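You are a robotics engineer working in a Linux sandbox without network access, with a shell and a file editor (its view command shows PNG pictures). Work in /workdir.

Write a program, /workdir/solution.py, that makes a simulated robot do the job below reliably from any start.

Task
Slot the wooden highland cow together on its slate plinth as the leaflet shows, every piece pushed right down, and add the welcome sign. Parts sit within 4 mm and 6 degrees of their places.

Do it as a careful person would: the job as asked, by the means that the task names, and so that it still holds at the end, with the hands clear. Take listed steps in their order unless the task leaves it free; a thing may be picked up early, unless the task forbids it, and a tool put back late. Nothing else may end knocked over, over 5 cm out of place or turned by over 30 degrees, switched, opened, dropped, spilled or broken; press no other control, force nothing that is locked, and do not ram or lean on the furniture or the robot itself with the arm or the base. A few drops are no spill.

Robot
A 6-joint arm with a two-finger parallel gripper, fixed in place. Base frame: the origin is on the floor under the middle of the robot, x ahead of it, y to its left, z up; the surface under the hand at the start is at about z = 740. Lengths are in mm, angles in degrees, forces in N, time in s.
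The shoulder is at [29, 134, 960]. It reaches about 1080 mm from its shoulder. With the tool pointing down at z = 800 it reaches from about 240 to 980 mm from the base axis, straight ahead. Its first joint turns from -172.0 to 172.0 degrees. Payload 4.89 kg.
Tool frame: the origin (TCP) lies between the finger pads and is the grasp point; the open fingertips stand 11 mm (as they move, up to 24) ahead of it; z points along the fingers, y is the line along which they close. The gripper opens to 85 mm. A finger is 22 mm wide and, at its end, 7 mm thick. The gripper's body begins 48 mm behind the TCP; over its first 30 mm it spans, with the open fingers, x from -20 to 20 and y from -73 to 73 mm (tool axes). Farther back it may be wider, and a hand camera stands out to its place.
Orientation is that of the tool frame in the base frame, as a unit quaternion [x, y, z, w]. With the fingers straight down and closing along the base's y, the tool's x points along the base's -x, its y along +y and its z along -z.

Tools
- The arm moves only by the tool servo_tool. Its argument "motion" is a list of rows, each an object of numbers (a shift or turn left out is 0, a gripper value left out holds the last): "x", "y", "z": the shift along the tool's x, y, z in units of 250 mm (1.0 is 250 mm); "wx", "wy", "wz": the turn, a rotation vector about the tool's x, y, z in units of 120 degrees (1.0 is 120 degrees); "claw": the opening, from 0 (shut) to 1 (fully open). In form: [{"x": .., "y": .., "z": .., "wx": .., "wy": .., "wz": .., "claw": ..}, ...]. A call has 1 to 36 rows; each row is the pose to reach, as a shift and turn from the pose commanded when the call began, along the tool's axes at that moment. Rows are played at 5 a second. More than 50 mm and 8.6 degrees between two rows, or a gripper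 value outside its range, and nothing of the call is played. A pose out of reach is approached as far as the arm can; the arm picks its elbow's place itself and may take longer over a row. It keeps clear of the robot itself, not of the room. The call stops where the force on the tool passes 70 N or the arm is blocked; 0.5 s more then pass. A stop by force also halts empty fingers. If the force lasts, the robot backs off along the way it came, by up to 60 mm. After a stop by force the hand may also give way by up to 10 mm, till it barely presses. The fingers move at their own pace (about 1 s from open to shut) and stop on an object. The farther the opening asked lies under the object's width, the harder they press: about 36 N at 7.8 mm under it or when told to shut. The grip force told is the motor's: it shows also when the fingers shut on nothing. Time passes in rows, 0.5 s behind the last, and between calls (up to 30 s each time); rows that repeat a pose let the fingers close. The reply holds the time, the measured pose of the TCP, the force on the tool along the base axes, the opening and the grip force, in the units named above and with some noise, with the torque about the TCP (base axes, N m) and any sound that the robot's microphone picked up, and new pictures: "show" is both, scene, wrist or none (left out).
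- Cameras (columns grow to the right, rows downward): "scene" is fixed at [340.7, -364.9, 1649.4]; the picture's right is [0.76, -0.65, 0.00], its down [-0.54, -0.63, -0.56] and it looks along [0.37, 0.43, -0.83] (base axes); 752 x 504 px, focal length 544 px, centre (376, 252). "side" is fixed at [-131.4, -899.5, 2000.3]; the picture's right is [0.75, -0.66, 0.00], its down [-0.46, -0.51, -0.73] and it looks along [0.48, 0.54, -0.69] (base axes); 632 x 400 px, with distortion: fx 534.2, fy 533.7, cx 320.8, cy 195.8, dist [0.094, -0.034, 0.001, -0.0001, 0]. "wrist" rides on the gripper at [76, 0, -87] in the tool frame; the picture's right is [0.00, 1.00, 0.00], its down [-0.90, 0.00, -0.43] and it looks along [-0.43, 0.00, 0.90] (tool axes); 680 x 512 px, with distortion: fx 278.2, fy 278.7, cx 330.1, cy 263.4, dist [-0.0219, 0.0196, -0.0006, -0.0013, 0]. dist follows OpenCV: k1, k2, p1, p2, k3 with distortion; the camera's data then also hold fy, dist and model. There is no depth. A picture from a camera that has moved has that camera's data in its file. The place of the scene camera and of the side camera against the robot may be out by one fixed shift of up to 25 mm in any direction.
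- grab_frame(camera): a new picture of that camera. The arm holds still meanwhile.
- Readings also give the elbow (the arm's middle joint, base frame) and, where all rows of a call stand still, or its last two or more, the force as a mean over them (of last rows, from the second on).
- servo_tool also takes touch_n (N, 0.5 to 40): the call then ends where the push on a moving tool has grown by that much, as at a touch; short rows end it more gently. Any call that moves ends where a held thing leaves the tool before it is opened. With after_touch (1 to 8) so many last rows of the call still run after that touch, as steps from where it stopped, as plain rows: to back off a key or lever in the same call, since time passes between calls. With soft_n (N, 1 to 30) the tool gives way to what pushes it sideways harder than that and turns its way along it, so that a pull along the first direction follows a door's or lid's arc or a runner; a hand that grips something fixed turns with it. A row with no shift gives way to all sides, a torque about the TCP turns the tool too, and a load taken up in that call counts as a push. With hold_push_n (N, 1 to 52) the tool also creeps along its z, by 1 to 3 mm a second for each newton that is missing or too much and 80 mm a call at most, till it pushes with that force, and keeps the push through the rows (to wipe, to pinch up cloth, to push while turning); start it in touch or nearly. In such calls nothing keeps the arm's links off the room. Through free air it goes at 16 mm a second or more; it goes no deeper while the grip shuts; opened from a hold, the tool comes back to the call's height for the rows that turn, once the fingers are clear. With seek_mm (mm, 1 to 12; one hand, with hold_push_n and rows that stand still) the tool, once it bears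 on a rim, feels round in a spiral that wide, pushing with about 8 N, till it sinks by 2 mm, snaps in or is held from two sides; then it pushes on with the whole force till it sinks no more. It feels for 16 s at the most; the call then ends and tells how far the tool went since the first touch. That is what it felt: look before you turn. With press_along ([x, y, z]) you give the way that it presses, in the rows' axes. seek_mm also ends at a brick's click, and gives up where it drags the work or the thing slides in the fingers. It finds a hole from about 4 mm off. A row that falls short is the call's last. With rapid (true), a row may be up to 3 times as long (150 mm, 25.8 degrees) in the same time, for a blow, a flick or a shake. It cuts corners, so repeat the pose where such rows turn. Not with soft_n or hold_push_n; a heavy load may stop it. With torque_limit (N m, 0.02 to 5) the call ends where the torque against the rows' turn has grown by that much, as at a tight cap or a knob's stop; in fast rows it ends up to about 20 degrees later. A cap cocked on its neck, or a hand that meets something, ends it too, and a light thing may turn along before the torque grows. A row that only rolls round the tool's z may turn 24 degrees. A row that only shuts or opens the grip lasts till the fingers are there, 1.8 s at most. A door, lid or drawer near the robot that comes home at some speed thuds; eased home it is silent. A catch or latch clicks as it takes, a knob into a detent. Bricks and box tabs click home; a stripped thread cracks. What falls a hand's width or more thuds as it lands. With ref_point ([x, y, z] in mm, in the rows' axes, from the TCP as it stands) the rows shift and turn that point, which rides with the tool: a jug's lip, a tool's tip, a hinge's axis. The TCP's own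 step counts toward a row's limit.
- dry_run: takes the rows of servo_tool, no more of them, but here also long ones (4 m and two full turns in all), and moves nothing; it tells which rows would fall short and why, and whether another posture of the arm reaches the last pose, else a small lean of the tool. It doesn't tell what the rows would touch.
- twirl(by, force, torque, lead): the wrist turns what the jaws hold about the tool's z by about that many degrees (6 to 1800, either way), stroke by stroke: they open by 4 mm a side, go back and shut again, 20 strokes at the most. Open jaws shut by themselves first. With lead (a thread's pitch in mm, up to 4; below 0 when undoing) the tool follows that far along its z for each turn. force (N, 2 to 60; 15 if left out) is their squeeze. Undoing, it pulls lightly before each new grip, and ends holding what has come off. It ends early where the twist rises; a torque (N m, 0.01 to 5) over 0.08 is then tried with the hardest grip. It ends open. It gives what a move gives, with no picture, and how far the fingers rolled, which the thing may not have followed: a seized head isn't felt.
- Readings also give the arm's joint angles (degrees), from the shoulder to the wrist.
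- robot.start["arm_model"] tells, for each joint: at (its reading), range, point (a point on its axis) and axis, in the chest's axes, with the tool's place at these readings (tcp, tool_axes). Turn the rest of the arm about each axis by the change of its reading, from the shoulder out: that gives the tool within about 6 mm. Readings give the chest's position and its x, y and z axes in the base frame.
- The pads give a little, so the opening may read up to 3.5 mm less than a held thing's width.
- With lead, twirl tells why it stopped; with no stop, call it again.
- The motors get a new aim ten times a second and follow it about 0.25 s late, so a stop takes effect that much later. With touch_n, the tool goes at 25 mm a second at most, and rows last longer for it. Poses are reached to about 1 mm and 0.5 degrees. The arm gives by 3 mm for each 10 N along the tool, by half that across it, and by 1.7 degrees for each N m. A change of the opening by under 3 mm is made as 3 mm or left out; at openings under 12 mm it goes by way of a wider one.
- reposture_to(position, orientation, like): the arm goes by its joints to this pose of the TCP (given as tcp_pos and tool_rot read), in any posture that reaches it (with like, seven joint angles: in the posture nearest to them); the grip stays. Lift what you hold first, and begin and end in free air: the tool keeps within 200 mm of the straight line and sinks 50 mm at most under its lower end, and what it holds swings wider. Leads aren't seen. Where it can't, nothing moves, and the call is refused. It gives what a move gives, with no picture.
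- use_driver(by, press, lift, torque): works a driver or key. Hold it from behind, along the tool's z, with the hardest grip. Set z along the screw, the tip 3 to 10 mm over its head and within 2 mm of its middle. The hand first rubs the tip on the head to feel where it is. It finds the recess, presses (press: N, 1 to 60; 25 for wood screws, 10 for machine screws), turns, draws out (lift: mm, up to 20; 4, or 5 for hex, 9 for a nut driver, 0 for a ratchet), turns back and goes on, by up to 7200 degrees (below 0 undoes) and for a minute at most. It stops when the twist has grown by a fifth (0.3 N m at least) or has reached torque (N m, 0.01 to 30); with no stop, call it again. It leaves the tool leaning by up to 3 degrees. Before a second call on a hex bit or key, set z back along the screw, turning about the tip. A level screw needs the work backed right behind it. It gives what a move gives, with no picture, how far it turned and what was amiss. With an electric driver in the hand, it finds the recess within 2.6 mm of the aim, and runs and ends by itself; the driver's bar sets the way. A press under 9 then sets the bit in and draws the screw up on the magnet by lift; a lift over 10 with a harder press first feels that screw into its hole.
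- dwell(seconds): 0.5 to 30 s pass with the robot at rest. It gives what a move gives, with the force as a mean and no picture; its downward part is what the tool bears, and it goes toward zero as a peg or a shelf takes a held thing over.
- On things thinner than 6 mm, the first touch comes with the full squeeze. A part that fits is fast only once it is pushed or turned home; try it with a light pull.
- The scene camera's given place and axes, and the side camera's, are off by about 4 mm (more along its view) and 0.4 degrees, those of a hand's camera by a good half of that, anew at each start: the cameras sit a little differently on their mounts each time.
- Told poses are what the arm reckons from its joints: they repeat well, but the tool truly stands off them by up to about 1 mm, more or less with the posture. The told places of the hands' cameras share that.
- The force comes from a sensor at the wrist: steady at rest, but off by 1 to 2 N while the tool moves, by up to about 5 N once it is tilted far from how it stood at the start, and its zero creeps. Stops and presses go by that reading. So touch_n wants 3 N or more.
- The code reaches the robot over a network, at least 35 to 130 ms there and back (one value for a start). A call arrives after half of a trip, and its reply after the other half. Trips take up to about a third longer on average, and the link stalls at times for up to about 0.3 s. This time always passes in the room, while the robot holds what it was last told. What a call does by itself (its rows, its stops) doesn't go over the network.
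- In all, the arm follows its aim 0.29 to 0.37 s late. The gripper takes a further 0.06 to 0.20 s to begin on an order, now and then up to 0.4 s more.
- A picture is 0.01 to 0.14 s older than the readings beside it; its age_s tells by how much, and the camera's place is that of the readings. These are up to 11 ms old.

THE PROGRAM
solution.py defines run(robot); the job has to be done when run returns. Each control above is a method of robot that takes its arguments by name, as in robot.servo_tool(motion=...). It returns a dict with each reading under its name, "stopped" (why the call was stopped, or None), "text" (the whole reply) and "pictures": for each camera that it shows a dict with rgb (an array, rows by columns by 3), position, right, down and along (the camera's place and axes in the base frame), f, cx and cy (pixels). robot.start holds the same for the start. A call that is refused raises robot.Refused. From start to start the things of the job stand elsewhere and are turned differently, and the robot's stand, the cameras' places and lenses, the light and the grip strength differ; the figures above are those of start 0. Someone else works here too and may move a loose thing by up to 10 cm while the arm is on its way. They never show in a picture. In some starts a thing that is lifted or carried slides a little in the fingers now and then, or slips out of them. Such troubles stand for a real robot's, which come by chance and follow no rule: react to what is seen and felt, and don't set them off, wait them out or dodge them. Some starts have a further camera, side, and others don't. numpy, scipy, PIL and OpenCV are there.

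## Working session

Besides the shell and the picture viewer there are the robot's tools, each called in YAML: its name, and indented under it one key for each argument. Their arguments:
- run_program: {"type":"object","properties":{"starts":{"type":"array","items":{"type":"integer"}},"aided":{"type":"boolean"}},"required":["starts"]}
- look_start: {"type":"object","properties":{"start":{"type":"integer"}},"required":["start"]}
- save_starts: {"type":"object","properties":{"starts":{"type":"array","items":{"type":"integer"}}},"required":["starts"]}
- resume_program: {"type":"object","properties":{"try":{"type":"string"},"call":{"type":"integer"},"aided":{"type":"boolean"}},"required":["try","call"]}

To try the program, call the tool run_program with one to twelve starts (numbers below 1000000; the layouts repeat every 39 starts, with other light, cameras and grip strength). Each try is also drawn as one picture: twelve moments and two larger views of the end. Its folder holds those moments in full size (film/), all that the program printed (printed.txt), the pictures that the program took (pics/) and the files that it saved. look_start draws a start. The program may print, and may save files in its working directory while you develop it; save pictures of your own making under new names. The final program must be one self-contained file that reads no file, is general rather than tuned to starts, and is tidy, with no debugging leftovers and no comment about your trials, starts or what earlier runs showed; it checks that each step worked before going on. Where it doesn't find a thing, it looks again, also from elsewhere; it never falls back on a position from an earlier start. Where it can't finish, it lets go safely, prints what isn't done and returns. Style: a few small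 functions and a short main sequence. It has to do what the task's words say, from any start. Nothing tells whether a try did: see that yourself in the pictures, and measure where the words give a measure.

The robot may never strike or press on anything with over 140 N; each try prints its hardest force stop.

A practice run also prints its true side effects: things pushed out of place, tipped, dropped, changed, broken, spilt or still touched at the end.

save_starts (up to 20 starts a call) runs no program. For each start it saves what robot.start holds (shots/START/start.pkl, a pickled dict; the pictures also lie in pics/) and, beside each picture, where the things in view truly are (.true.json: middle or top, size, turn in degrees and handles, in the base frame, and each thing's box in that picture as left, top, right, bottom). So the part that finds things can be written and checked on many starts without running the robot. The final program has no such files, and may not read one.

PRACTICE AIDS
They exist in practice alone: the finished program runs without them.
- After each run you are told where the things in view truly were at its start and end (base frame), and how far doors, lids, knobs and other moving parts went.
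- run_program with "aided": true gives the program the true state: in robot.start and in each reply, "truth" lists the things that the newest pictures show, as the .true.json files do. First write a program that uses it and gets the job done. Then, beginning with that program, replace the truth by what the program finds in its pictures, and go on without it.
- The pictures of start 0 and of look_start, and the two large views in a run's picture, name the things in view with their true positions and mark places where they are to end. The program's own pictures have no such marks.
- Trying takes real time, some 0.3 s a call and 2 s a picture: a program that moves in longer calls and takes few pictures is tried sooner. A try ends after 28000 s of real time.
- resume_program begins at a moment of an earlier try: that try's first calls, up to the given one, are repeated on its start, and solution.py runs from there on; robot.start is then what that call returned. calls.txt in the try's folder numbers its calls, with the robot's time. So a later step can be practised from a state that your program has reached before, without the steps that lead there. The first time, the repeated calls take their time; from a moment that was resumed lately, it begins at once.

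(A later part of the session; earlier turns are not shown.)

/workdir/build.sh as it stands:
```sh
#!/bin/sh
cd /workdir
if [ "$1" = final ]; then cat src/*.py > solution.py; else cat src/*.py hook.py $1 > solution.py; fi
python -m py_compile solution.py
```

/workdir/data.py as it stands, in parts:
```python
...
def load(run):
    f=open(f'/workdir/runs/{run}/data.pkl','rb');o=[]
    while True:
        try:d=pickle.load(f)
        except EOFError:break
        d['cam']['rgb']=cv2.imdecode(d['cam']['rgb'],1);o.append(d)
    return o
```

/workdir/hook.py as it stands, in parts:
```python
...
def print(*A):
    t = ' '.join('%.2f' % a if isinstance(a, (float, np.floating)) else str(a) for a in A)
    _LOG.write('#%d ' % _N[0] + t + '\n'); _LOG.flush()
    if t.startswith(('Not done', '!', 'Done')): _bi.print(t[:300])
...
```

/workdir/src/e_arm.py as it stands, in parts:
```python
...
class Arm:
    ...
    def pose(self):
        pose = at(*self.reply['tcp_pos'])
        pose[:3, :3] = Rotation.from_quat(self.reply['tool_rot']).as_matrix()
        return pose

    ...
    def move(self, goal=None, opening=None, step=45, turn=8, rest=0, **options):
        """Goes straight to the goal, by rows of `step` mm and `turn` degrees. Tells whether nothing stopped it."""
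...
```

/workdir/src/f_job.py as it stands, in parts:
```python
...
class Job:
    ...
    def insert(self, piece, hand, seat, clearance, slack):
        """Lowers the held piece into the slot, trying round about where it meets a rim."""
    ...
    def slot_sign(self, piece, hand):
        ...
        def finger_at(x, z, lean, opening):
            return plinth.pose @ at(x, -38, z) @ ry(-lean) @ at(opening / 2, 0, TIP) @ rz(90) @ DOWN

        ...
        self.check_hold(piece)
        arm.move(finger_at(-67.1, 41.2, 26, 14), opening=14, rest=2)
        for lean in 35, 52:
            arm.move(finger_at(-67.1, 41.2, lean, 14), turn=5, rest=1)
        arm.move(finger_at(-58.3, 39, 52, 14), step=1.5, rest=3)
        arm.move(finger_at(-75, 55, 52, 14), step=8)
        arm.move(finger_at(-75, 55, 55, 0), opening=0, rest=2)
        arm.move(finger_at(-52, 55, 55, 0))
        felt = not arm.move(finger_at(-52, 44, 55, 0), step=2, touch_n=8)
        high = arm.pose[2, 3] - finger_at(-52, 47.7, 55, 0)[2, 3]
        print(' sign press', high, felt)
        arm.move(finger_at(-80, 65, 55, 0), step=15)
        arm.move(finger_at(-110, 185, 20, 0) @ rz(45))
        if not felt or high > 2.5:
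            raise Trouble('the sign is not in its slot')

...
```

View /workdir/start0/pics/000_scene.png

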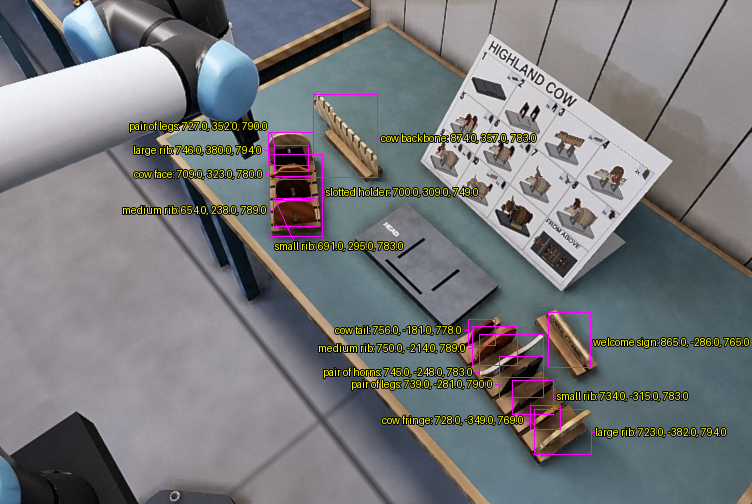

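```bash
cd /workdir; cat dev.py data.py res.py; ls runs | tail -30; nproc; free -g
```

```text
import glob,pickle,time,sys
exec(''.join(open(f).read() for f in sorted(glob.glob('/workdir/src/*.py'))))
import data
NAMES={'pair of legs':'legs','cow backbone':'backbone','pair of horns':'horns','cow face':'face','cow muzzle':'muzzle','cow fringe':'fringe','welcome sign':'sign','cow tail':'tail'}
def mkview(d):
    T=at(*d['tcp']);T[:3,:3]=Rotation.from_quat(d['rot']).as_matrix()
    return View(d["cam"],T,d["opening"],d.get("mount",np.eye(4)))
def tpose(t):
    n=NAMES.get(t['name'],t['name']);x,y,z=t['centre']
    if 'plinth' in n: return at(x,y,TABLE)@rz(t['yaw']+90)
    if 'slotted' in n: return at(x,y,TABLE)@rz(t['yaw']+90)
    if 'grooved' in n: return at(x,y,TABLE)@rz(t['yaw']+180)
    if n=='backbone': return at(x,y,t['foot_top_z'][0])@rz(t['yaw']+180)@at(-30.5)
    return at(x,y,t['foot_top_z'][0])@rz(t['yaw'])
def draw(view,things,others=(),s=2,col=(0,255,0),im=None):
    if im is None: im=cv2.resize(np.uint8(view.image[...,::-1]),None,fx=s,fy=s,interpolation=cv2.INTER_CUBIC)
    e=Edges(view,things,others,3);w=e.nearest(np.zeros(len(e.points)),.9)[1]/e.weight
    for p,k in zip(e.pixels,w): cv2.circle(im,tuple(np.int32((p+.5)*s-.5+.5)),1 if s>2 else 0,col if k>.3 else (0,0,255),-1)
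    return im
def diff(A,B): return np.round(untwist(inv(B)@A),2)
np.set_printoptions(suppress=True,linewidth=200)
import pickle,cv2,numpy as np
def load(run):
    f=open(f'/workdir/runs/{run}/data.pkl','rb');o=[]
    while True:
        try:d=pickle.load(f)
        except EOFError:break
        d['cam']['rgb']=cv2.imdecode(d['cam']['rgb'],1);o.append(d)
    return o
import sys,re,numpy as np
for d in sys.argv[1:]:
    L=open(d+'/log.txt').read().split('\n');print('==',d,L[0][:110])
    for l in L:
        w=l.split()
        if len(w)<2: continue
        f=[float(x) for x in re.findall(r'-?\d+\.\d*',l)]
        odd=w[1] in('!','stop','Not','sign') and not (w[1]=='stop' and w[2]=='slot_sign')
        if w[1]=='insert': odd=abs(f[2])>1.5 or f[0] or f[1] or max(map(abs,f[3:]))>3
        if w[1]=='press': odd=f[0]>0.6 or f[0]<-2.5
        if w[1]=='seat': odd=max(map(abs,f[:3]))>2.2 or f[3]<0.33
        if w[1]=='stays': odd=max(map(abs,f[:2]))>1.6 or f[3]<0.33
        if w[1]=='follow': odd=max(map(abs,f[:2]))>3 or f[3]<0.36 or f[3]-f[4]<0.05
        if w[1]=='measure': odd=abs(f[0])>1.3 or abs(f[1])>1 or max(f[2:])<0.28
        if w[1]=='grip': odd=' tip 0 ' not in l or abs(f[0])>12
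        if odd: print('  ',' '.join(w)[:130])
014_start0
014_start1
014_start10
014_start2
014_start21
014_start38
014_start5
014_start9
015_start17
015_start24
015_start25
015_start3
015_start31
015_start32
015_start35
015_start37
015_start5
015_start9
016_start3
016_start32
017_start3
018_start10
018_start21
018_start3
018_start32
019_start0
019_start10
019_start21
019_start32
019_start38
2
               total        used        free      shared  buff/cache   available
Mem:               3           0           3           0           0           3
Swap:              0           0           0
```

```bash
cd /workdir && python - <<'E'
s=open('src/f_job.py').read()
s=s.replace("""        felt = not arm.move(finger_at(-52, 44, 55, 0), step=2, touch_n=8)
        high = arm.pose[2, 3] - finger_at(-52, 47.7, 55, 0)[2, 3]
        print(' sign press', high, felt)
""","""        arm.move(finger_at(-52, 42, 55, 0), step=2, rest=1, touch_n=8)
        high = arm.pose[2, 3] - finger_at(-52, 47.7, 55, 0)[2, 3]
        print(' sign press', high, arm.reply['contact_force'])
""")
s=s.replace("if not felt or high > 2.5:","if abs(high) > 2.5:")
open('src/f_job.py','w').write(s)
E
./build.sh; python - <<'E'
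import sys; sys.path.insert(0,'/workdir')
import data,json
D=data.load('019_start10')
for d in D[-12:]:
    print(d['call'],d['tag'],d['tcp'])
for t in D[-8]['truth']: print(t)
E
```

```text
88 look_at follow measure pick add [1008.1, 238.6, 1077.5]
89 look_at follow measure pick add [863.2, 253.3, 1040.1]
90 look_at follow measure pick add [946.1, 248.4, 1027.6]
91 look_at follow measure pick add [1007.1, 238.1, 1077.2]
92 look_at follow measure pick add [863.5, 253.3, 1040.9]
93 look_at follow measure pick add [946.4, 248.6, 1028.3]
94 look_at follow measure pick add [1007.2, 237.9, 1076.9]
95 look_at add [982.1, 105.6, 983.2]
96 look_at add [969.7, 224.1, 986.8]
97 look_at add [952.3, 339.6, 994.6]
98 look_at add [1000.6, 197.7, 1001.2]
99 look_at add [915.2, 291.7, 980.4]
{'name': 'large rib', 'centre': [880.0, 401.0, 794.0], 'size': [94.0, 6.0, 97.0], 'yaw': 11.0, 'tilt': 0, 'foot_top_z': [746.0, 843.0]}
{'name': 'pair of legs', 'centre': [940.0, 88.0, 790.0], 'size': [70.0, 6.0, 89.0], 'yaw': 0.0, 'tilt': 0, 'foot_top_z': [746.0, 835.0]}
{'name': 'cow face', 'centre': [880.0, 330.0, 778.0], 'size': [94.0, 6.0, 68.0], 'yaw': 19.0, 'tilt': 58, 'foot_top_z': [721.0, 836.0]}
{'name': 'small rib', 'centre': [899.0, 301.0, 783.0], 'size': [72.0, 6.0, 74.0], 'yaw': 11.0, 'tilt': 0, 'foot_top_z': [746.0, 820.0]}
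{'name': 'cow muzzle', 'centre': [906.0, 268.0, 767.0], 'size': [42.0, 6.0, 43.0], 'yaw': 11.0, 'tilt': 0, 'foot_top_z': [746.0, 789.0]}
{'name': 'medium rib', 'centre': [894.0, 231.0, 789.0], 'size': [84.0, 6.0, 86.0], 'yaw': 11.0, 'tilt': 0, 'foot_top_z': [746.0, 832.0]}
{'name': 'cow tail', 'centre': [822.0, -148.0, 778.0], 'size': [48.0, 6.0, 64.0], 'yaw': 26.0, 'tilt': 0, 'foot_top_z': [746.0, 810.0]}
{'name': 'medium rib', 'centre': [837.0, -178.0, 789.0], 'size': [84.0, 6.0, 86.0], 'yaw': 26.0, 'tilt': 0, 'foot_top_z': [746.0, 832.0]}
{'name': 'pair of horns', 'centre': [852.0, -209.0, 783.0], 'size': [134.0, 6.0, 74.0], 'yaw': 26.0, 'tilt': 0, 'foot_top_z': [746.0, 820.0]}
{'name': 'pair of legs', 'centre': [940.0, -8.0, 791.0], 'size': [70.0, 6.0, 89.0], 'yaw': 0.0, 'tilt': 0, 'foot_top_z': [746.0, 835.0]}
{'name': 'small rib', 'centre': [881.0, -270.0, 783.0], 'size': [72.0, 6.0, 74.0], 'yaw': 26.0, 'tilt': 0, 'foot_top_z': [746.0, 820.0]}
{'name': 'cow fringe', 'centre': [896.0, -301.0, 769.0], 'size': [54.0, 6.0, 47.0], 'yaw': 26.0, 'tilt': 0, 'foot_top_z': [746.0, 793.0]}
{'name': 'large rib', 'centre': [911.0, -331.0, 794.0], 'size': [94.0, 6.0, 97.0], 'yaw': 26.0, 'tilt': 0, 'foot_top_z': [746.0, 843.0]}
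{'name': 'cow backbone', 'centre': [969.0, 300.0, 762.0], 'size': [251.0, 6.0, 75.0], 'yaw': -84.0, 'tilt': 90, 'foot_top_z': [757.0, 766.0]}
{'name': 'welcome sign', 'centre': [1029.0, -195.0, 765.0], 'size': [100.0, 6.0, 38.0], 'yaw': -96.0, 'tilt': 0, 'foot_top_z': [746.0, 784.0]}
{'name': 'slotted holder', 'centre': [896.0, 318.0, 749.0], 'size': [202.0, 100.0, 18.0], 'yaw': -79.0, 'tilt': 0, 'foot_top_z': [740.0, 758.0]}
```

run_program:
  starts: [40,41,42,43,44,45,46,47,48,49,50,51]
  aided: true

```text
start 40: the program ran to its end; ended at 635 s after 321 calls; force stops 0; side effects: none; picture: runs/020_start40/film.png
truly, at the start (base frame, mm): large rib middle [799.0, 393.0, 794.0], turned -28.0 degrees; pair of legs middle [782.0, 363.0, 790.0], turned -28.0 degrees; cow face middle [766.0, 333.0, 780.0], turned -28.0 degrees; small rib middle [750.0, 304.0, 783.0], turned -28.0 degrees; cow muzzle middle [734.0, 274.0, 767.0], turned -28.0 degrees; medium rib middle [718.0, 244.0, 789.0], turned -28.0 degrees; cow tail middle [791.0, -203.0, 778.0], turned -24.0 degrees; medium rib middle [778.0, -234.0, 789.0], turned -24.0 degrees; pair of horns middle [764.0, -265.0, 783.0], turned -24.0 degrees; pair of legs middle [750.0, -296.0, 790.0], turned -24.0 degrees; small rib middle [736.0, -327.0, 783.0], turned -24.0 degrees; cow fringe middle [722.0, -358.0, 769.0], turned -24.0 degrees; large rib middle [708.0, -389.0, 794.0], turned -24.0 degrees; cow backbone middle [912.0, 302.0, 783.0], turned -101.0 degrees; welcome sign middle [990.0, -285.0, 765.0], turned -72.0 degrees; slotted holder middle [758.0, 319.0, 749.0], turned -118.0 degrees
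truly, at the end (base frame, mm): large rib middle [839.0, 2.0, 837.0], turned 0.0 degrees; pair of legs middle [840.0, 38.0, 790.0], turned 0.0 degrees; cow face middle [839.0, 94.0, 854.0], turned 0.0 degrees; small rib middle [839.0, 50.0, 835.0], turned 0.0 degrees; cow muzzle middle [839.0, 136.0, 831.0], turned 0.0 degrees; medium rib middle [839.0, 26.0, 836.0], turned 0.0 degrees; cow tail middle [839.0, -94.0, 838.0], turned 0.0 degrees; medium rib middle [839.0, -46.0, 836.0], turned 0.0 degrees; pair of horns middle [840.0, 73.0, 871.0], turned 0.0 degrees; pair of legs middle [840.0, -58.0, 790.0], turned 0.0 degrees; small rib middle [840.0, -70.0, 835.0], turned 0.0 degrees; cow fringe middle [840.0, 115.0, 869.0], turned 0.0 degrees; large rib middle [840.0, -22.0, 837.0], turned 0.0 degrees; cow backbone middle [839.0, 20.0, 837.0], turned -90.0 degrees; welcome sign middle [784.0, 0.0, 765.0], turned -90.0 degrees; slate plinth middle [840.0, 0.0, 750.0], turned -90.0 degrees
Done

start 41: the program ran to its end; ended at 618 s after 321 calls; force stops 0; side effects: none; picture: runs/020_start41/film.png
truly, at the start (base frame, mm): large rib middle [860.0, 287.0, 794.0], turned -6.0 degrees; pair of legs middle [856.0, 253.0, 790.0], turned -6.0 degrees; cow face middle [853.0, 219.0, 780.0], turned -6.0 degrees; small rib middle [850.0, 185.0, 783.0], turned -6.0 degrees; cow muzzle middle [846.0, 151.0, 767.0], turned -6.0 degrees; medium rib middle [843.0, 117.0, 789.0], turned -6.0 degrees; cow tail middle [783.0, -290.0, 778.0], turned 15.0 degrees; medium rib middle [792.0, -323.0, 789.0], turned 15.0 degrees; pair of horns middle [801.0, -356.0, 783.0], turned 15.0 degrees; pair of legs middle [810.0, -389.0, 790.0], turned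 15.0 degrees; small rib middle [819.0, -422.0, 783.0], turned 15.0 degrees; cow fringe middle [828.0, -454.0, 769.0], turned 15.0 degrees; large rib middle [837.0, -487.0, 794.0], turned 15.0 degrees; cow backbone middle [980.0, 260.0, 783.0], turned -89.0 degrees; welcome sign middle [968.0, -345.0, 765.0], turned -83.0 degrees
truly, at the end (base frame, mm): large rib middle [890.0, -98.0, 837.0], turned 0.0 degrees; pair of legs middle [890.0, -62.0, 790.0], turned 0.0 degrees; cow face middle [890.0, -6.0, 854.0], turned 1.0 degrees; small rib middle [890.0, -50.0, 835.0], turned 0.0 degrees; cow muzzle middle [889.0, 36.0, 831.0], turned 0.0 degrees; medium rib middle [890.0, -74.0, 836.0], turned 0.0 degrees; cow tail middle [890.0, -194.0, 838.0], turned 0.0 degrees; medium rib middle [890.0, -146.0, 836.0], turned 0.0 degrees; pair of horns middle [890.0, -27.0, 871.0], turned 0.0 degrees; pair of legs middle [890.0, -158.0, 790.0], turned 0.0 degrees; small rib middle [890.0, -170.0, 835.0], turned 0.0 degrees; cow fringe middle [890.0, 15.0, 869.0], turned 0.0 degrees; large rib middle [890.0, -122.0, 837.0], turned 0.0 degrees; cow backbone middle [890.0, -79.0, 837.0], turned -90.0 degrees; welcome sign middle [834.0, -100.0, 765.0], turned -90.0 degrees; slate plinth middle [890.0, -100.0, 750.0], turned -90.0 degrees
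Done

start 42: the program ran to its end; ended at 863 s after 417 calls; force stops 0; side effects: none; picture: runs/020_start42/film.png
truly, at the start (base frame, mm): large rib middle [710.0, 374.0, 794.0], turned -8.0 degrees; pair of legs middle [705.0, 341.0, 790.0], turned -8.0 degrees; cow face middle [700.0, 307.0, 780.0], turned -8.0 degrees; small rib middle [696.0, 273.0, 783.0], turned -8.0 degrees; cow muzzle middle [691.0, 240.0, 767.0], turned -8.0 degrees; medium rib middle [686.0, 206.0, 789.0], turned -8.0 degrees; cow tail middle [695.0, -227.0, 778.0], turned 9.0 degrees; medium rib middle [701.0, -261.0, 789.0], turned 9.0 degrees; pair of horns middle [706.0, -294.0, 783.0], turned 9.0 degrees; pair of legs middle [711.0, -328.0, 790.0], turned 9.0 degrees; small rib middle [716.0, -362.0, 783.0], turned 9.0 degrees; cow fringe middle [721.0, -395.0, 769.0], turned 9.0 degrees; large rib middle [726.0, -429.0, 794.0], turned 9.0 degrees; cow backbone middle [820.0, 375.0, 783.0], turned -81.0 degrees; welcome sign middle [862.0, -270.0, 765.0], turned -113.0 degrees; slotted holder middle [711.0, -328.0, 749.0], turned -81.0 degrees
truly, at the end (base frame, mm): large rib middle [790.0, 2.0, 837.0], turned 0.0 degrees; pair of legs middle [790.0, 38.0, 790.0], turned 0.0 degrees; cow face middle [790.0, 94.0, 854.0], turned 0.0 degrees; small rib middle [790.0, 50.0, 835.0], turned 0.0 degrees; cow muzzle middle [789.0, 136.0, 831.0], turned -1.0 degrees; medium rib middle [790.0, 26.0, 836.0], turned 0.0 degrees; cow tail middle [790.0, -94.0, 838.0], turned 0.0 degrees; medium rib middle [790.0, -46.0, 836.0], turned 0.0 degrees; pair of horns middle [789.0, 73.0, 871.0], turned 0.0 degrees; pair of legs middle [790.0, -58.0,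 790.0], turned 0.0 degrees; small rib middle [790.0, -70.0, 835.0], turned 0.0 degrees; cow fringe middle [790.0, 115.0, 869.0], turned 0.0 degrees; large rib middle [790.0, -22.0, 837.0], turned 0.0 degrees; cow backbone middle [790.0, 20.0, 837.0], turned -90.0 degrees; welcome sign middle [734.0, 0.0, 765.0], turned -90.0 degrees; slate plinth middle [790.0, 0.0, 750.0], turned -90.0 degrees
! the large rib is not in the hand [709.5 373.9 867.5]
Done

start 43: the program ran to its end; ended at 664 s after 326 calls; force stops 0; side effects: none; picture: runs/020_start43/film.png
truly, at the start (base frame, mm): large rib middle [827.0, 434.0, 794.0], turned -36.0 degrees; pair of legs middle [807.0, 406.0, 790.0], turned -36.0 degrees; cow face middle [787.0, 379.0, 780.0], turned -36.0 degrees; small rib middle [767.0, 351.0, 783.0], turned -36.0 degrees; cow muzzle middle [747.0, 323.0, 767.0], turned -36.0 degrees; medium rib middle [727.0, 296.0, 789.0], turned -36.0 degrees; cow tail middle [729.0, -148.0, 778.0], turned -6.0 degrees; medium rib middle [725.0, -182.0, 789.0], turned -6.0 degrees; pair of horns middle [721.0, -216.0, 783.0], turned -6.0 degrees; pair of legs middle [718.0, -249.0, 790.0], turned -6.0 degrees; small rib middle [714.0, -283.0, 783.0], turned -6.0 degrees; cow fringe middle [710.0, -317.0, 769.0], turned -6.0 degrees; large rib middle [706.0, -351.0, 794.0], turned -6.0 degrees; cow backbone middle [959.0, 272.0, 783.0], turned -86.0 degrees; welcome sign middle [901.0, -267.0, 765.0], turned -99.0 degrees; slotted holder middle [718.0, -249.0, 749.0], turned -96.0 degrees
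truly, at the end (base frame, mm): large rib middle [840.0, 52.0, 837.0], turned 0.0 degrees; pair of legs middle [840.0, 88.0, 790.0], turned 0.0 degrees; cow face middle [840.0, 144.0, 854.0], turned 0.0 degrees; small rib middle [840.0, 100.0, 835.0], turned 0.0 degrees; cow muzzle middle [840.0, 186.0, 831.0], turned -1.0 degrees; medium rib middle [840.0, 76.0, 836.0], turned 0.0 degrees; cow tail middle [840.0, -44.0, 838.0], turned 0.0 degrees; medium rib middle [840.0, 4.0, 836.0], turned 0.0 degrees; pair of horns middle [840.0, 123.0, 871.0], turned 0.0 degrees; pair of legs middle [840.0, -8.0, 790.0], turned 0.0 degrees; small rib middle [840.0, -20.0, 835.0], turned 0.0 degrees; cow fringe middle [840.0, 165.0, 869.0], turned 0.0 degrees; large rib middle [840.0, 28.0, 837.0], turned 0.0 degrees; cow backbone middle [840.0, 71.0, 837.0], turned -90.0 degrees; welcome sign middle [784.0, 50.0, 765.0], turned -90.0 degrees; slate plinth middle [840.0, 50.0, 750.0], turned -90.0 degrees
Done

start 44: the program ran to its end; ended at 655 s after 324 calls; force stops 0; side effects: none; picture: runs/020_start44/film.png
truly, at the start (base frame, mm): large rib middle [739.0, 299.0, 794.0], turned -14.0 degrees; pair of legs middle [731.0, 266.0, 790.0], turned -14.0 degrees; cow face middle [723.0, 233.0, 780.0], turned -14.0 degrees; small rib middle [714.0, 200.0, 783.0], turned -14.0 degrees; cow muzzle middle [706.0, 167.0, 767.0], turned -14.0 degrees; medium rib middle [697.0, 134.0, 789.0], turned -14.0 degrees; cow tail middle [655.0, -278.0, 778.0], turned 20.0 degrees; medium rib middle [667.0, -310.0, 789.0], turned 20.0 degrees; pair of horns middle [678.0, -342.0, 783.0], turned 20.0 degrees; pair of legs middle [689.0, -374.0, 790.0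], turned 20.0 degrees; small rib middle [701.0, -406.0, 783.0], turned 20.0 degrees; cow fringe middle [712.0, -438.0, 769.0], turned 20.0 degrees; large rib middle [724.0, -470.0, 794.0], turned 20.0 degrees; cow backbone middle [859.0, 244.0, 783.0], turned -104.0 degrees; welcome sign middle [958.0, -320.0, 765.0], turned -114.0 degrees; slotted holder middle [689.0, -374.0, 749.0], turned -70.0 degrees
truly, at the end (base frame, mm): large rib middle [790.0, -122.0, 837.0], turned 0.0 degrees; pair of legs middle [790.0, -158.0, 790.0], turned 0.0 degrees; cow face middle [790.0, -6.0, 854.0], turned 0.0 degrees; small rib middle [790.0, -50.0, 835.0], turned 0.0 degrees; cow muzzle middle [790.0, 36.0, 831.0], turned 0.0 degrees; medium rib middle [790.0, -74.0, 836.0], turned 0.0 degrees; cow tail middle [790.0, -194.0, 838.0], turned 0.0 degrees; medium rib middle [790.0, -146.0, 836.0], turned 0.0 degrees; pair of horns middle [790.0, -27.0, 871.0], turned 0.0 degrees; pair of legs middle [790.0, -62.0, 790.0], turned 0.0 degrees; small rib middle [790.0, -170.0, 835.0], turned 0.0 degrees; cow fringe middle [790.0, 15.0, 869.0], turned 0.0 degrees; large rib middle [790.0, -98.0, 837.0], turned 0.0 degrees; cow backbone middle [790.0, -80.0, 837.0], turned -90.0 degrees; welcome sign middle [734.0, -100.0, 765.0], turned -90.0 degrees; slate plinth middle [790.0, -100.0, 750.0], turned -90.0 degrees
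Done

start 45: the program ran to its end; ended at 680 s after 324 calls; force stops 0; side effects: none; picture: runs/020_start45/film.png
truly, at the start (base frame, mm): large rib middle [756.0, 311.0, 794.0], turned -19.0 degrees; pair of legs middle [744.0, 279.0, 790.0], turned -19.0 degrees; cow face middle [733.0, 247.0, 780.0], turned -19.0 degrees; small rib middle [722.0, 215.0, 783.0], turned -19.0 degrees; cow muzzle middle [710.0, 183.0, 767.0], turned -19.0 degrees; medium rib middle [699.0, 151.0, 789.0], turned -19.0 degrees; cow tail middle [679.0, -306.0, 778.0], turned 28.0 degrees; medium rib middle [695.0, -337.0, 789.0], turned 28.0 degrees; pair of horns middle [710.0, -367.0, 783.0], turned 28.0 degrees; pair of legs middle [726.0, -397.0, 790.0], turned 28.0 degrees; small rib middle [742.0, -427.0, 783.0], turned 28.0 degrees; cow fringe middle [758.0, -457.0, 769.0], turned 28.0 degrees; large rib middle [774.0, -487.0, 794.0], turned 28.0 degrees; cow backbone middle [1022.0, 209.0, 783.0], turned -100.0 degrees; welcome sign middle [890.0, -414.0, 765.0], turned -86.0 degrees
truly, at the end (base frame, mm): large rib middle [840.0, -122.0, 837.0], turned -1.0 degrees; pair of legs middle [840.0, -158.0, 790.0], turned 0.0 degrees; cow face middle [841.0, -6.0, 854.0], turned -1.0 degrees; small rib middle [840.0, -50.0, 835.0], turned -1.0 degrees; cow muzzle middle [841.0, 37.0, 831.0], turned 0.0 degrees; medium rib middle [840.0, -74.0, 836.0], turned -1.0 degrees; cow tail middle [839.0, -194.0, 838.0], turned -1.0 degrees; medium rib middle [840.0, -146.0, 836.0], turned -1.0 degrees; pair of horns middle [840.0, -27.0, 871.0], turned -1.0 degrees; pair of legs middle [840.0, -62.0, 790.0], turned 0.0 degrees; small rib middle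 [839.0, -170.0, 835.0], turned -1.0 degrees; cow fringe middle [841.0, 15.0, 869.0], turned 0.0 degrees; large rib middle [840.0, -98.0, 837.0], turned -1.0 degrees; cow backbone middle [840.0, -79.0, 837.0], turned -90.0 degrees; welcome sign middle [784.0, -100.0, 765.0], turned -90.0 degrees; slate plinth middle [840.0, -100.0, 750.0], turned -90.0 degrees
Done

start 46: the program ran to its end; ended at 270 s after 135 calls; force stops 0; side effects: cow spine is still touched; picture: runs/020_start46/film.png
truly, at the start (base frame, mm): large rib middle [781.0, 267.0, 794.0], turned -25.0 degrees; pair of legs middle [767.0, 236.0, 790.0], turned -25.0 degrees; cow face middle [753.0, 205.0, 780.0], turned -25.0 degrees; small rib middle [739.0, 174.0, 783.0], turned -25.0 degrees; cow muzzle middle [725.0, 143.0, 767.0], turned -25.0 degrees; medium rib middle [710.0, 112.0, 789.0], turned -25.0 degrees; cow tail middle [755.0, -301.0, 778.0], turned -9.0 degrees; medium rib middle [750.0, -334.0, 789.0], turned -9.0 degrees; pair of horns middle [744.0, -368.0, 783.0], turned -9.0 degrees; pair of legs middle [739.0, -402.0, 790.0], turned -9.0 degrees; small rib middle [734.0, -435.0, 783.0], turned -9.0 degrees; cow fringe middle [728.0, -469.0, 769.0], turned -9.0 degrees; large rib middle [723.0, -502.0, 794.0], turned -9.0 degrees; cow backbone middle [913.0, 216.0, 783.0], turned -85.0 degrees; welcome sign middle [851.0, -346.0, 765.0], turned -89.0 degrees; slotted holder middle [739.0, -402.0, 749.0], turned -99.0 degrees
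truly, at the end (base frame, mm): large rib middle [781.0, 267.0, 794.0], turned -25.0 degrees; pair of legs middle [840.0, -62.0, 790.0], turned 0.0 degrees; cow face middle [753.0, 205.0, 780.0], turned -25.0 degrees; small rib middle [739.0, 174.0, 783.0], turned -25.0 degrees; cow muzzle middle [725.0, 143.0, 767.0], turned -25.0 degrees; medium rib middle [710.0, 112.0, 789.0], turned -25.0 degrees; cow tail middle [755.0, -301.0, 778.0], turned -9.0 degrees; medium rib middle [750.0, -334.0, 789.0], turned -9.0 degrees; pair of horns middle [744.0, -368.0, 783.0], turned -9.0 degrees; pair of legs middle [837.0, -160.0, 798.0], turned 1.0 degrees; small rib middle [734.0, -435.0, 783.0], turned -9.0 degrees; cow fringe middle [728.0, -469.0, 769.0], turned -9.0 degrees; large rib middle [723.0, -502.0, 794.0], turned -9.0 degrees; cow backbone middle [840.0, -81.0, 988.0], turned -90.0 degrees; welcome sign middle [851.0, -346.0, 765.0], turned -89.0 degrees; slate plinth middle [840.0, -100.0, 750.0], turned -90.0 degrees
! the backbone does not go into its slot [ 840.1 -110.6  893.9]
Not done, as the backbone does not go into its slot: backbone, large rib, large rib, medium rib, medium rib, small rib, small rib, horns, face, muzzle, fringe, sign, tail

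start 47: the program ran to its end; ended at 441 s after 200 calls; force stops 0; side effects: none; picture: runs/020_start47/film.png
truly, at the start (base frame, mm): large rib middle [781.0, 364.0, 794.0], turned 9.0 degrees; pair of legs middle [786.0, 330.0, 790.0], turned 9.0 degrees; cow face middle [792.0, 297.0, 780.0], turned 9.0 degrees; small rib middle [797.0, 263.0, 783.0], turned 9.0 degrees; cow muzzle middle [802.0, 230.0, 767.0], turned 9.0 degrees; medium rib middle [808.0, 196.0, 789.0], turned 9.0 degrees; cow tail middle [766.0, -211.0, 778.0], turned -20.0 degrees; medium rib middle [754.0, -243.0, 789.0], turned -20.0 degrees; pair of horns middle [743.0, -275.0, 783.0], turned -20.0 degrees; pair of legs middle [731.0, -306.0, 790.0], turned -20.0 degrees; small rib middle [719.0, -338.0, 783.0], turned -20.0 degrees; cow fringe middle [707.0, -370.0, 769.0], turned -20.0 degrees; large rib middle [695.0, -402.0, 794.0], turned -20.0 degrees; cow backbone middle [981.0, 317.0, 783.0], turned -91.0 degrees; welcome sign middle [869.0, -296.0, 765.0], turned -77.0 degrees; slotted holder middle [794.0, 280.0, 749.0], turned -81.0 degrees
truly, at the end (base frame, mm): large rib middle [840.0, 2.0, 837.0], turned 0.0 degrees; pair of legs middle [840.0, 38.0, 790.0], turned 0.0 degrees; cow face middle [792.0, 298.0, 780.0], turned 9.0 degrees; small rib middle [797.0, 264.0, 783.0], turned 9.0 degrees; cow muzzle middle [802.0, 230.0, 767.0], turned 9.0 degrees; medium rib middle [840.0, 26.0, 836.0], turned 0.0 degrees; cow tail middle [766.0, -209.0, 778.0], turned -20.0 degrees; medium rib middle [840.0, -46.0, 836.0], turned 0.0 degrees; pair of horns middle [743.0, -273.0, 783.0], turned -20.0 degrees; pair of legs middle [840.0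, -58.0, 790.0], turned 0.0 degrees; small rib middle [720.0, -337.0, 783.0], turned -20.0 degrees; cow fringe middle [708.0, -368.0, 769.0], turned -20.0 degrees; large rib middle [840.0, -22.0, 837.0], turned 0.0 degrees; cow backbone middle [840.0, 20.0, 837.0], turned -90.0 degrees; welcome sign middle [869.0, -296.0, 765.0], turned -77.0 degrees; slate plinth middle [840.0, 0.0, 750.0], turned -90.0 degrees
! the medium rib is not in the hand [840.7 -48.5 902.3]
! the medium rib is not in its slot [ 802.8 -183.2  955.4]
! the medium rib is not in its slot [ 802.7 -182.2  955. ]
Not done, as the medium rib is lost: medium rib, small rib, small rib, horns, face, muzzle, fringe, sign, tail

start 48: the program ran to its end; ended at 640 s after 322 calls; force stops 0; side effects: none; picture: runs/020_start48/film.png
truly, at the start (base frame, mm): large rib middle [770.0, 448.0, 794.0], turned -8.0 degrees; pair of legs middle [765.0, 414.0, 790.0], turned -8.0 degrees; cow face middle [760.0, 380.0, 780.0], turned -8.0 degrees; small rib middle [755.0, 347.0, 783.0], turned -8.0 degrees; cow muzzle middle [750.0, 313.0, 767.0], turned -8.0 degrees; medium rib middle [745.0, 279.0, 789.0], turned -8.0 degrees; cow tail middle [816.0, -187.0, 778.0], turned -11.0 degrees; medium rib middle [810.0, -220.0, 789.0], turned -11.0 degrees; pair of horns middle [804.0, -254.0, 783.0], turned -11.0 degrees; pair of legs middle [798.0, -287.0, 790.0], turned -11.0 degrees; small rib middle [791.0, -320.0, 783.0], turned -11.0 degrees; cow fringe middle [785.0, -354.0, 769.0], turned -11.0 degrees; large rib middle [779.0, -387.0, 794.0], turned -11.0 degrees; cow backbone middle [949.0, 382.0, 783.0], turned -61.0 degrees; welcome sign middle [959.0, -216.0, 765.0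], turned -129.0 degrees
truly, at the end (base frame, mm): large rib middle [890.0, 52.0, 837.0], turned 0.0 degrees; pair of legs middle [890.0, 88.0, 790.0], turned 0.0 degrees; cow face middle [890.0, 144.0, 854.0], turned 1.0 degrees; small rib middle [890.0, 100.0, 835.0], turned 0.0 degrees; cow muzzle middle [890.0, 186.0, 831.0], turned -2.0 degrees; medium rib middle [890.0, 76.0, 836.0], turned 0.0 degrees; cow tail middle [890.0, -44.0, 838.0], turned 0.0 degrees; medium rib middle [890.0, 4.0, 836.0], turned 0.0 degrees; pair of horns middle [890.0, 123.0, 871.0], turned 0.0 degrees; pair of legs middle [890.0, -8.0, 790.0], turned 0.0 degrees; small rib middle [890.0, -20.0, 835.0], turned 0.0 degrees; cow fringe middle [890.0, 165.0, 869.0], turned 0.0 degrees; large rib middle [890.0, 28.0, 837.0], turned -1.0 degrees; cow backbone middle [890.0, 71.0, 837.0], turned -90.0 degrees; welcome sign middle [834.0, 50.0, 765.0], turned -90.0 degrees; slate plinth middle [890.0, 50.0, 750.0], turned -90.0 degrees
Done

start 49: the program ran to its end; ended at 641 s after 321 calls; force stops 0; side effects: none; picture: runs/020_start49/film.png
truly, at the start (base frame, mm): large rib middle [880.0, 401.0, 794.0], turned 11.0 degrees; pair of legs middle [886.0, 368.0, 790.0], turned 11.0 degrees; cow face middle [893.0, 335.0, 780.0], turned 11.0 degrees; small rib middle [899.0, 301.0, 783.0], turned 11.0 degrees; cow muzzle middle [906.0, 268.0, 767.0], turned 11.0 degrees; medium rib middle [912.0, 235.0, 789.0], turned 11.0 degrees; cow tail middle [822.0, -148.0, 778.0], turned 26.0 degrees; medium rib middle [837.0, -178.0, 789.0], turned 26.0 degrees; pair of horns middle [852.0, -209.0, 783.0], turned 26.0 degrees; pair of legs middle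 [866.0, -239.0, 790.0], turned 26.0 degrees; small rib middle [881.0, -270.0, 783.0], turned 26.0 degrees; cow fringe middle [896.0, -301.0, 769.0], turned 26.0 degrees; large rib middle [911.0, -331.0, 794.0], turned 26.0 degrees; cow backbone middle [1008.0, 325.0, 783.0], turned -84.0 degrees; welcome sign middle [1029.0, -195.0, 765.0], turned -96.0 degrees
truly, at the end (base frame, mm): large rib middle [940.0, 52.0, 837.0], turned 0.0 degrees; pair of legs middle [940.0, 88.0, 790.0], turned 0.0 degrees; cow face middle [940.0, 144.0, 854.0], turned 0.0 degrees; small rib middle [940.0, 100.0, 835.0], turned 0.0 degrees; cow muzzle middle [940.0, 186.0, 831.0], turned 0.0 degrees; medium rib middle [940.0, 76.0, 836.0], turned 0.0 degrees; cow tail middle [940.0, -44.0, 838.0], turned 0.0 degrees; medium rib middle [940.0, 4.0, 836.0], turned 1.0 degrees; pair of horns middle [940.0, 123.0, 871.0], turned 0.0 degrees; pair of legs middle [940.0, -8.0, 790.0], turned 0.0 degrees; small rib middle [941.0, -20.0, 835.0], turned 0.0 degrees; cow fringe middle [940.0, 165.0, 869.0], turned 0.0 degrees; large rib middle [940.0, 28.0, 837.0], turned 1.0 degrees; cow backbone middle [940.0, 71.0, 837.0], turned -90.0 degrees; welcome sign middle [884.0, 50.0, 765.0], turned -90.0 degrees; slate plinth middle [940.0, 50.0, 750.0], turned -90.0 degrees
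Done

start 50: the program ran to its end; ended at 661 s after 322 calls; force stops 0; side effects: none; picture: runs/020_start50/film.png
truly, at the start (base frame, mm): large rib middle [750.0, 473.0, 794.0], turned -23.0 degrees; pair of legs middle [737.0, 441.0, 790.0], turned -23.0 degrees; cow face middle [723.0, 410.0, 780.0], turned -23.0 degrees; small rib middle [710.0, 379.0, 783.0], turned -23.0 degrees; cow muzzle middle [697.0, 348.0, 767.0], turned -23.0 degrees; medium rib middle [683.0, 316.0, 789.0], turned -23.0 degrees; cow tail middle [719.0, -185.0, 778.0], turned 10.0 degrees; medium rib middle [724.0, -218.0, 789.0], turned 10.0 degrees; pair of horns middle [730.0, -252.0, 783.0], turned 10.0 degrees; pair of legs middle [736.0, -285.0, 790.0], turned 10.0 degrees; small rib middle [741.0, -319.0, 783.0], turned 10.0 degrees; cow fringe middle [747.0, -352.0, 769.0], turned 10.0 degrees; large rib middle [753.0, -386.0, 794.0], turned 10.0 degrees; cow backbone middle [881.0, 323.0, 783.0], turned -92.0 degrees; welcome sign middle [940.0, -203.0, 765.0], turned -56.0 degrees; slotted holder middle [736.0, -285.0, 749.0], turned -80.0 degrees
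truly, at the end (base frame, mm): large rib middle [790.0, 52.0, 837.0], turned 0.0 degrees; pair of legs middle [790.0, 88.0, 790.0], turned 0.0 degrees; cow face middle [790.0, 144.0, 854.0], turned 0.0 degrees; small rib middle [790.0, 100.0, 835.0], turned 0.0 degrees; cow muzzle middle [790.0, 186.0, 831.0], turned 0.0 degrees; medium rib middle [790.0, 76.0, 836.0], turned 0.0 degrees; cow tail middle [790.0, -44.0, 838.0], turned -1.0 degrees; medium rib middle [790.0, 4.0, 836.0], turned 0.0 degrees; pair of horns middle [790.0, 123.0, 871.0], turned 0.0 degrees; pair of legs middle [790.0, -8.0, 790.0], turned 0.0 degrees; small rib middle [790.0, -20.0, 835.0], turned 0.0 degrees; cow fringe middle [789.0, 165.0, 869.0], turned 0.0 degrees; large rib middle [790.0, 28.0, 837.0], turned 0.0 degrees; cow backbone middle [790.0, 70.0, 837.0], turned -90.0 degrees; welcome sign middle [734.0, 49.0, 765.0], turned -90.0 degrees; slate plinth middle [790.0, 50.0, 750.0], turned -90.0 degrees
Done

start 51: the program ran to its end; ended at 675 s after 335 calls; force stops 0; side effects: none; picture: runs/020_start51/film.png
truly, at the start (base frame, mm): large rib middle [692.0, 297.0, 794.0], turned -19.0 degrees; pair of legs middle [681.0, 265.0, 790.0], turned -19.0 degrees; cow face middle [671.0, 233.0, 780.0], turned -19.0 degrees; small rib middle [660.0, 201.0, 783.0], turned -19.0 degrees; cow muzzle middle [649.0, 169.0, 767.0], turned -19.0 degrees; medium rib middle [638.0, 136.0, 789.0], turned -19.0 degrees; cow tail middle [741.0, -341.0, 778.0], turned -7.0 degrees; medium rib middle [737.0, -375.0, 789.0], turned -7.0 degrees; pair of horns middle [733.0, -409.0, 783.0], turned -7.0 degrees; pair of legs middle [729.0, -443.0, 790.0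], turned -7.0 degrees; small rib middle [725.0, -476.0, 783.0], turned -7.0 degrees; cow fringe middle [721.0, -510.0, 769.0], turned -7.0 degrees; large rib middle [716.0, -544.0, 794.0], turned -7.0 degrees; cow backbone middle [860.0, 258.0, 783.0], turned -76.0 degrees; welcome sign middle [873.0, -397.0, 765.0], turned -82.0 degrees
truly, at the end (base frame, mm): large rib middle [790.0, -98.0, 837.0], turned 0.0 degrees; pair of legs middle [790.0, -62.0, 790.0], turned 0.0 degrees; cow face middle [791.0, -6.0, 854.0], turned 0.0 degrees; small rib middle [791.0, -50.0, 835.0], turned 0.0 degrees; cow muzzle middle [791.0, 36.0, 831.0], turned 0.0 degrees; medium rib middle [790.0, -74.0, 836.0], turned 0.0 degrees; cow tail middle [790.0, -194.0, 838.0], turned -1.0 degrees; medium rib middle [790.0, -146.0, 836.0], turned 0.0 degrees; pair of horns middle [790.0, -27.0, 871.0], turned 0.0 degrees; pair of legs middle [790.0, -158.0, 790.0], turned 0.0 degrees; small rib middle [790.0, -170.0, 835.0], turned 0.0 degrees; cow fringe middle [791.0, 15.0, 869.0], turned 0.0 degrees; large rib middle [790.0, -122.0, 837.0], turned 0.0 degrees; cow backbone middle [790.0, -79.0, 837.0], turned -90.0 degrees; welcome sign middle [734.0, -100.0, 765.0], turned -90.0 degrees; slate plinth middle [790.0, -100.0, 750.0], turned -90.0 degrees
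! the medium rib is not in the hand [ 737.9 -375.3  859.5]
Done
```

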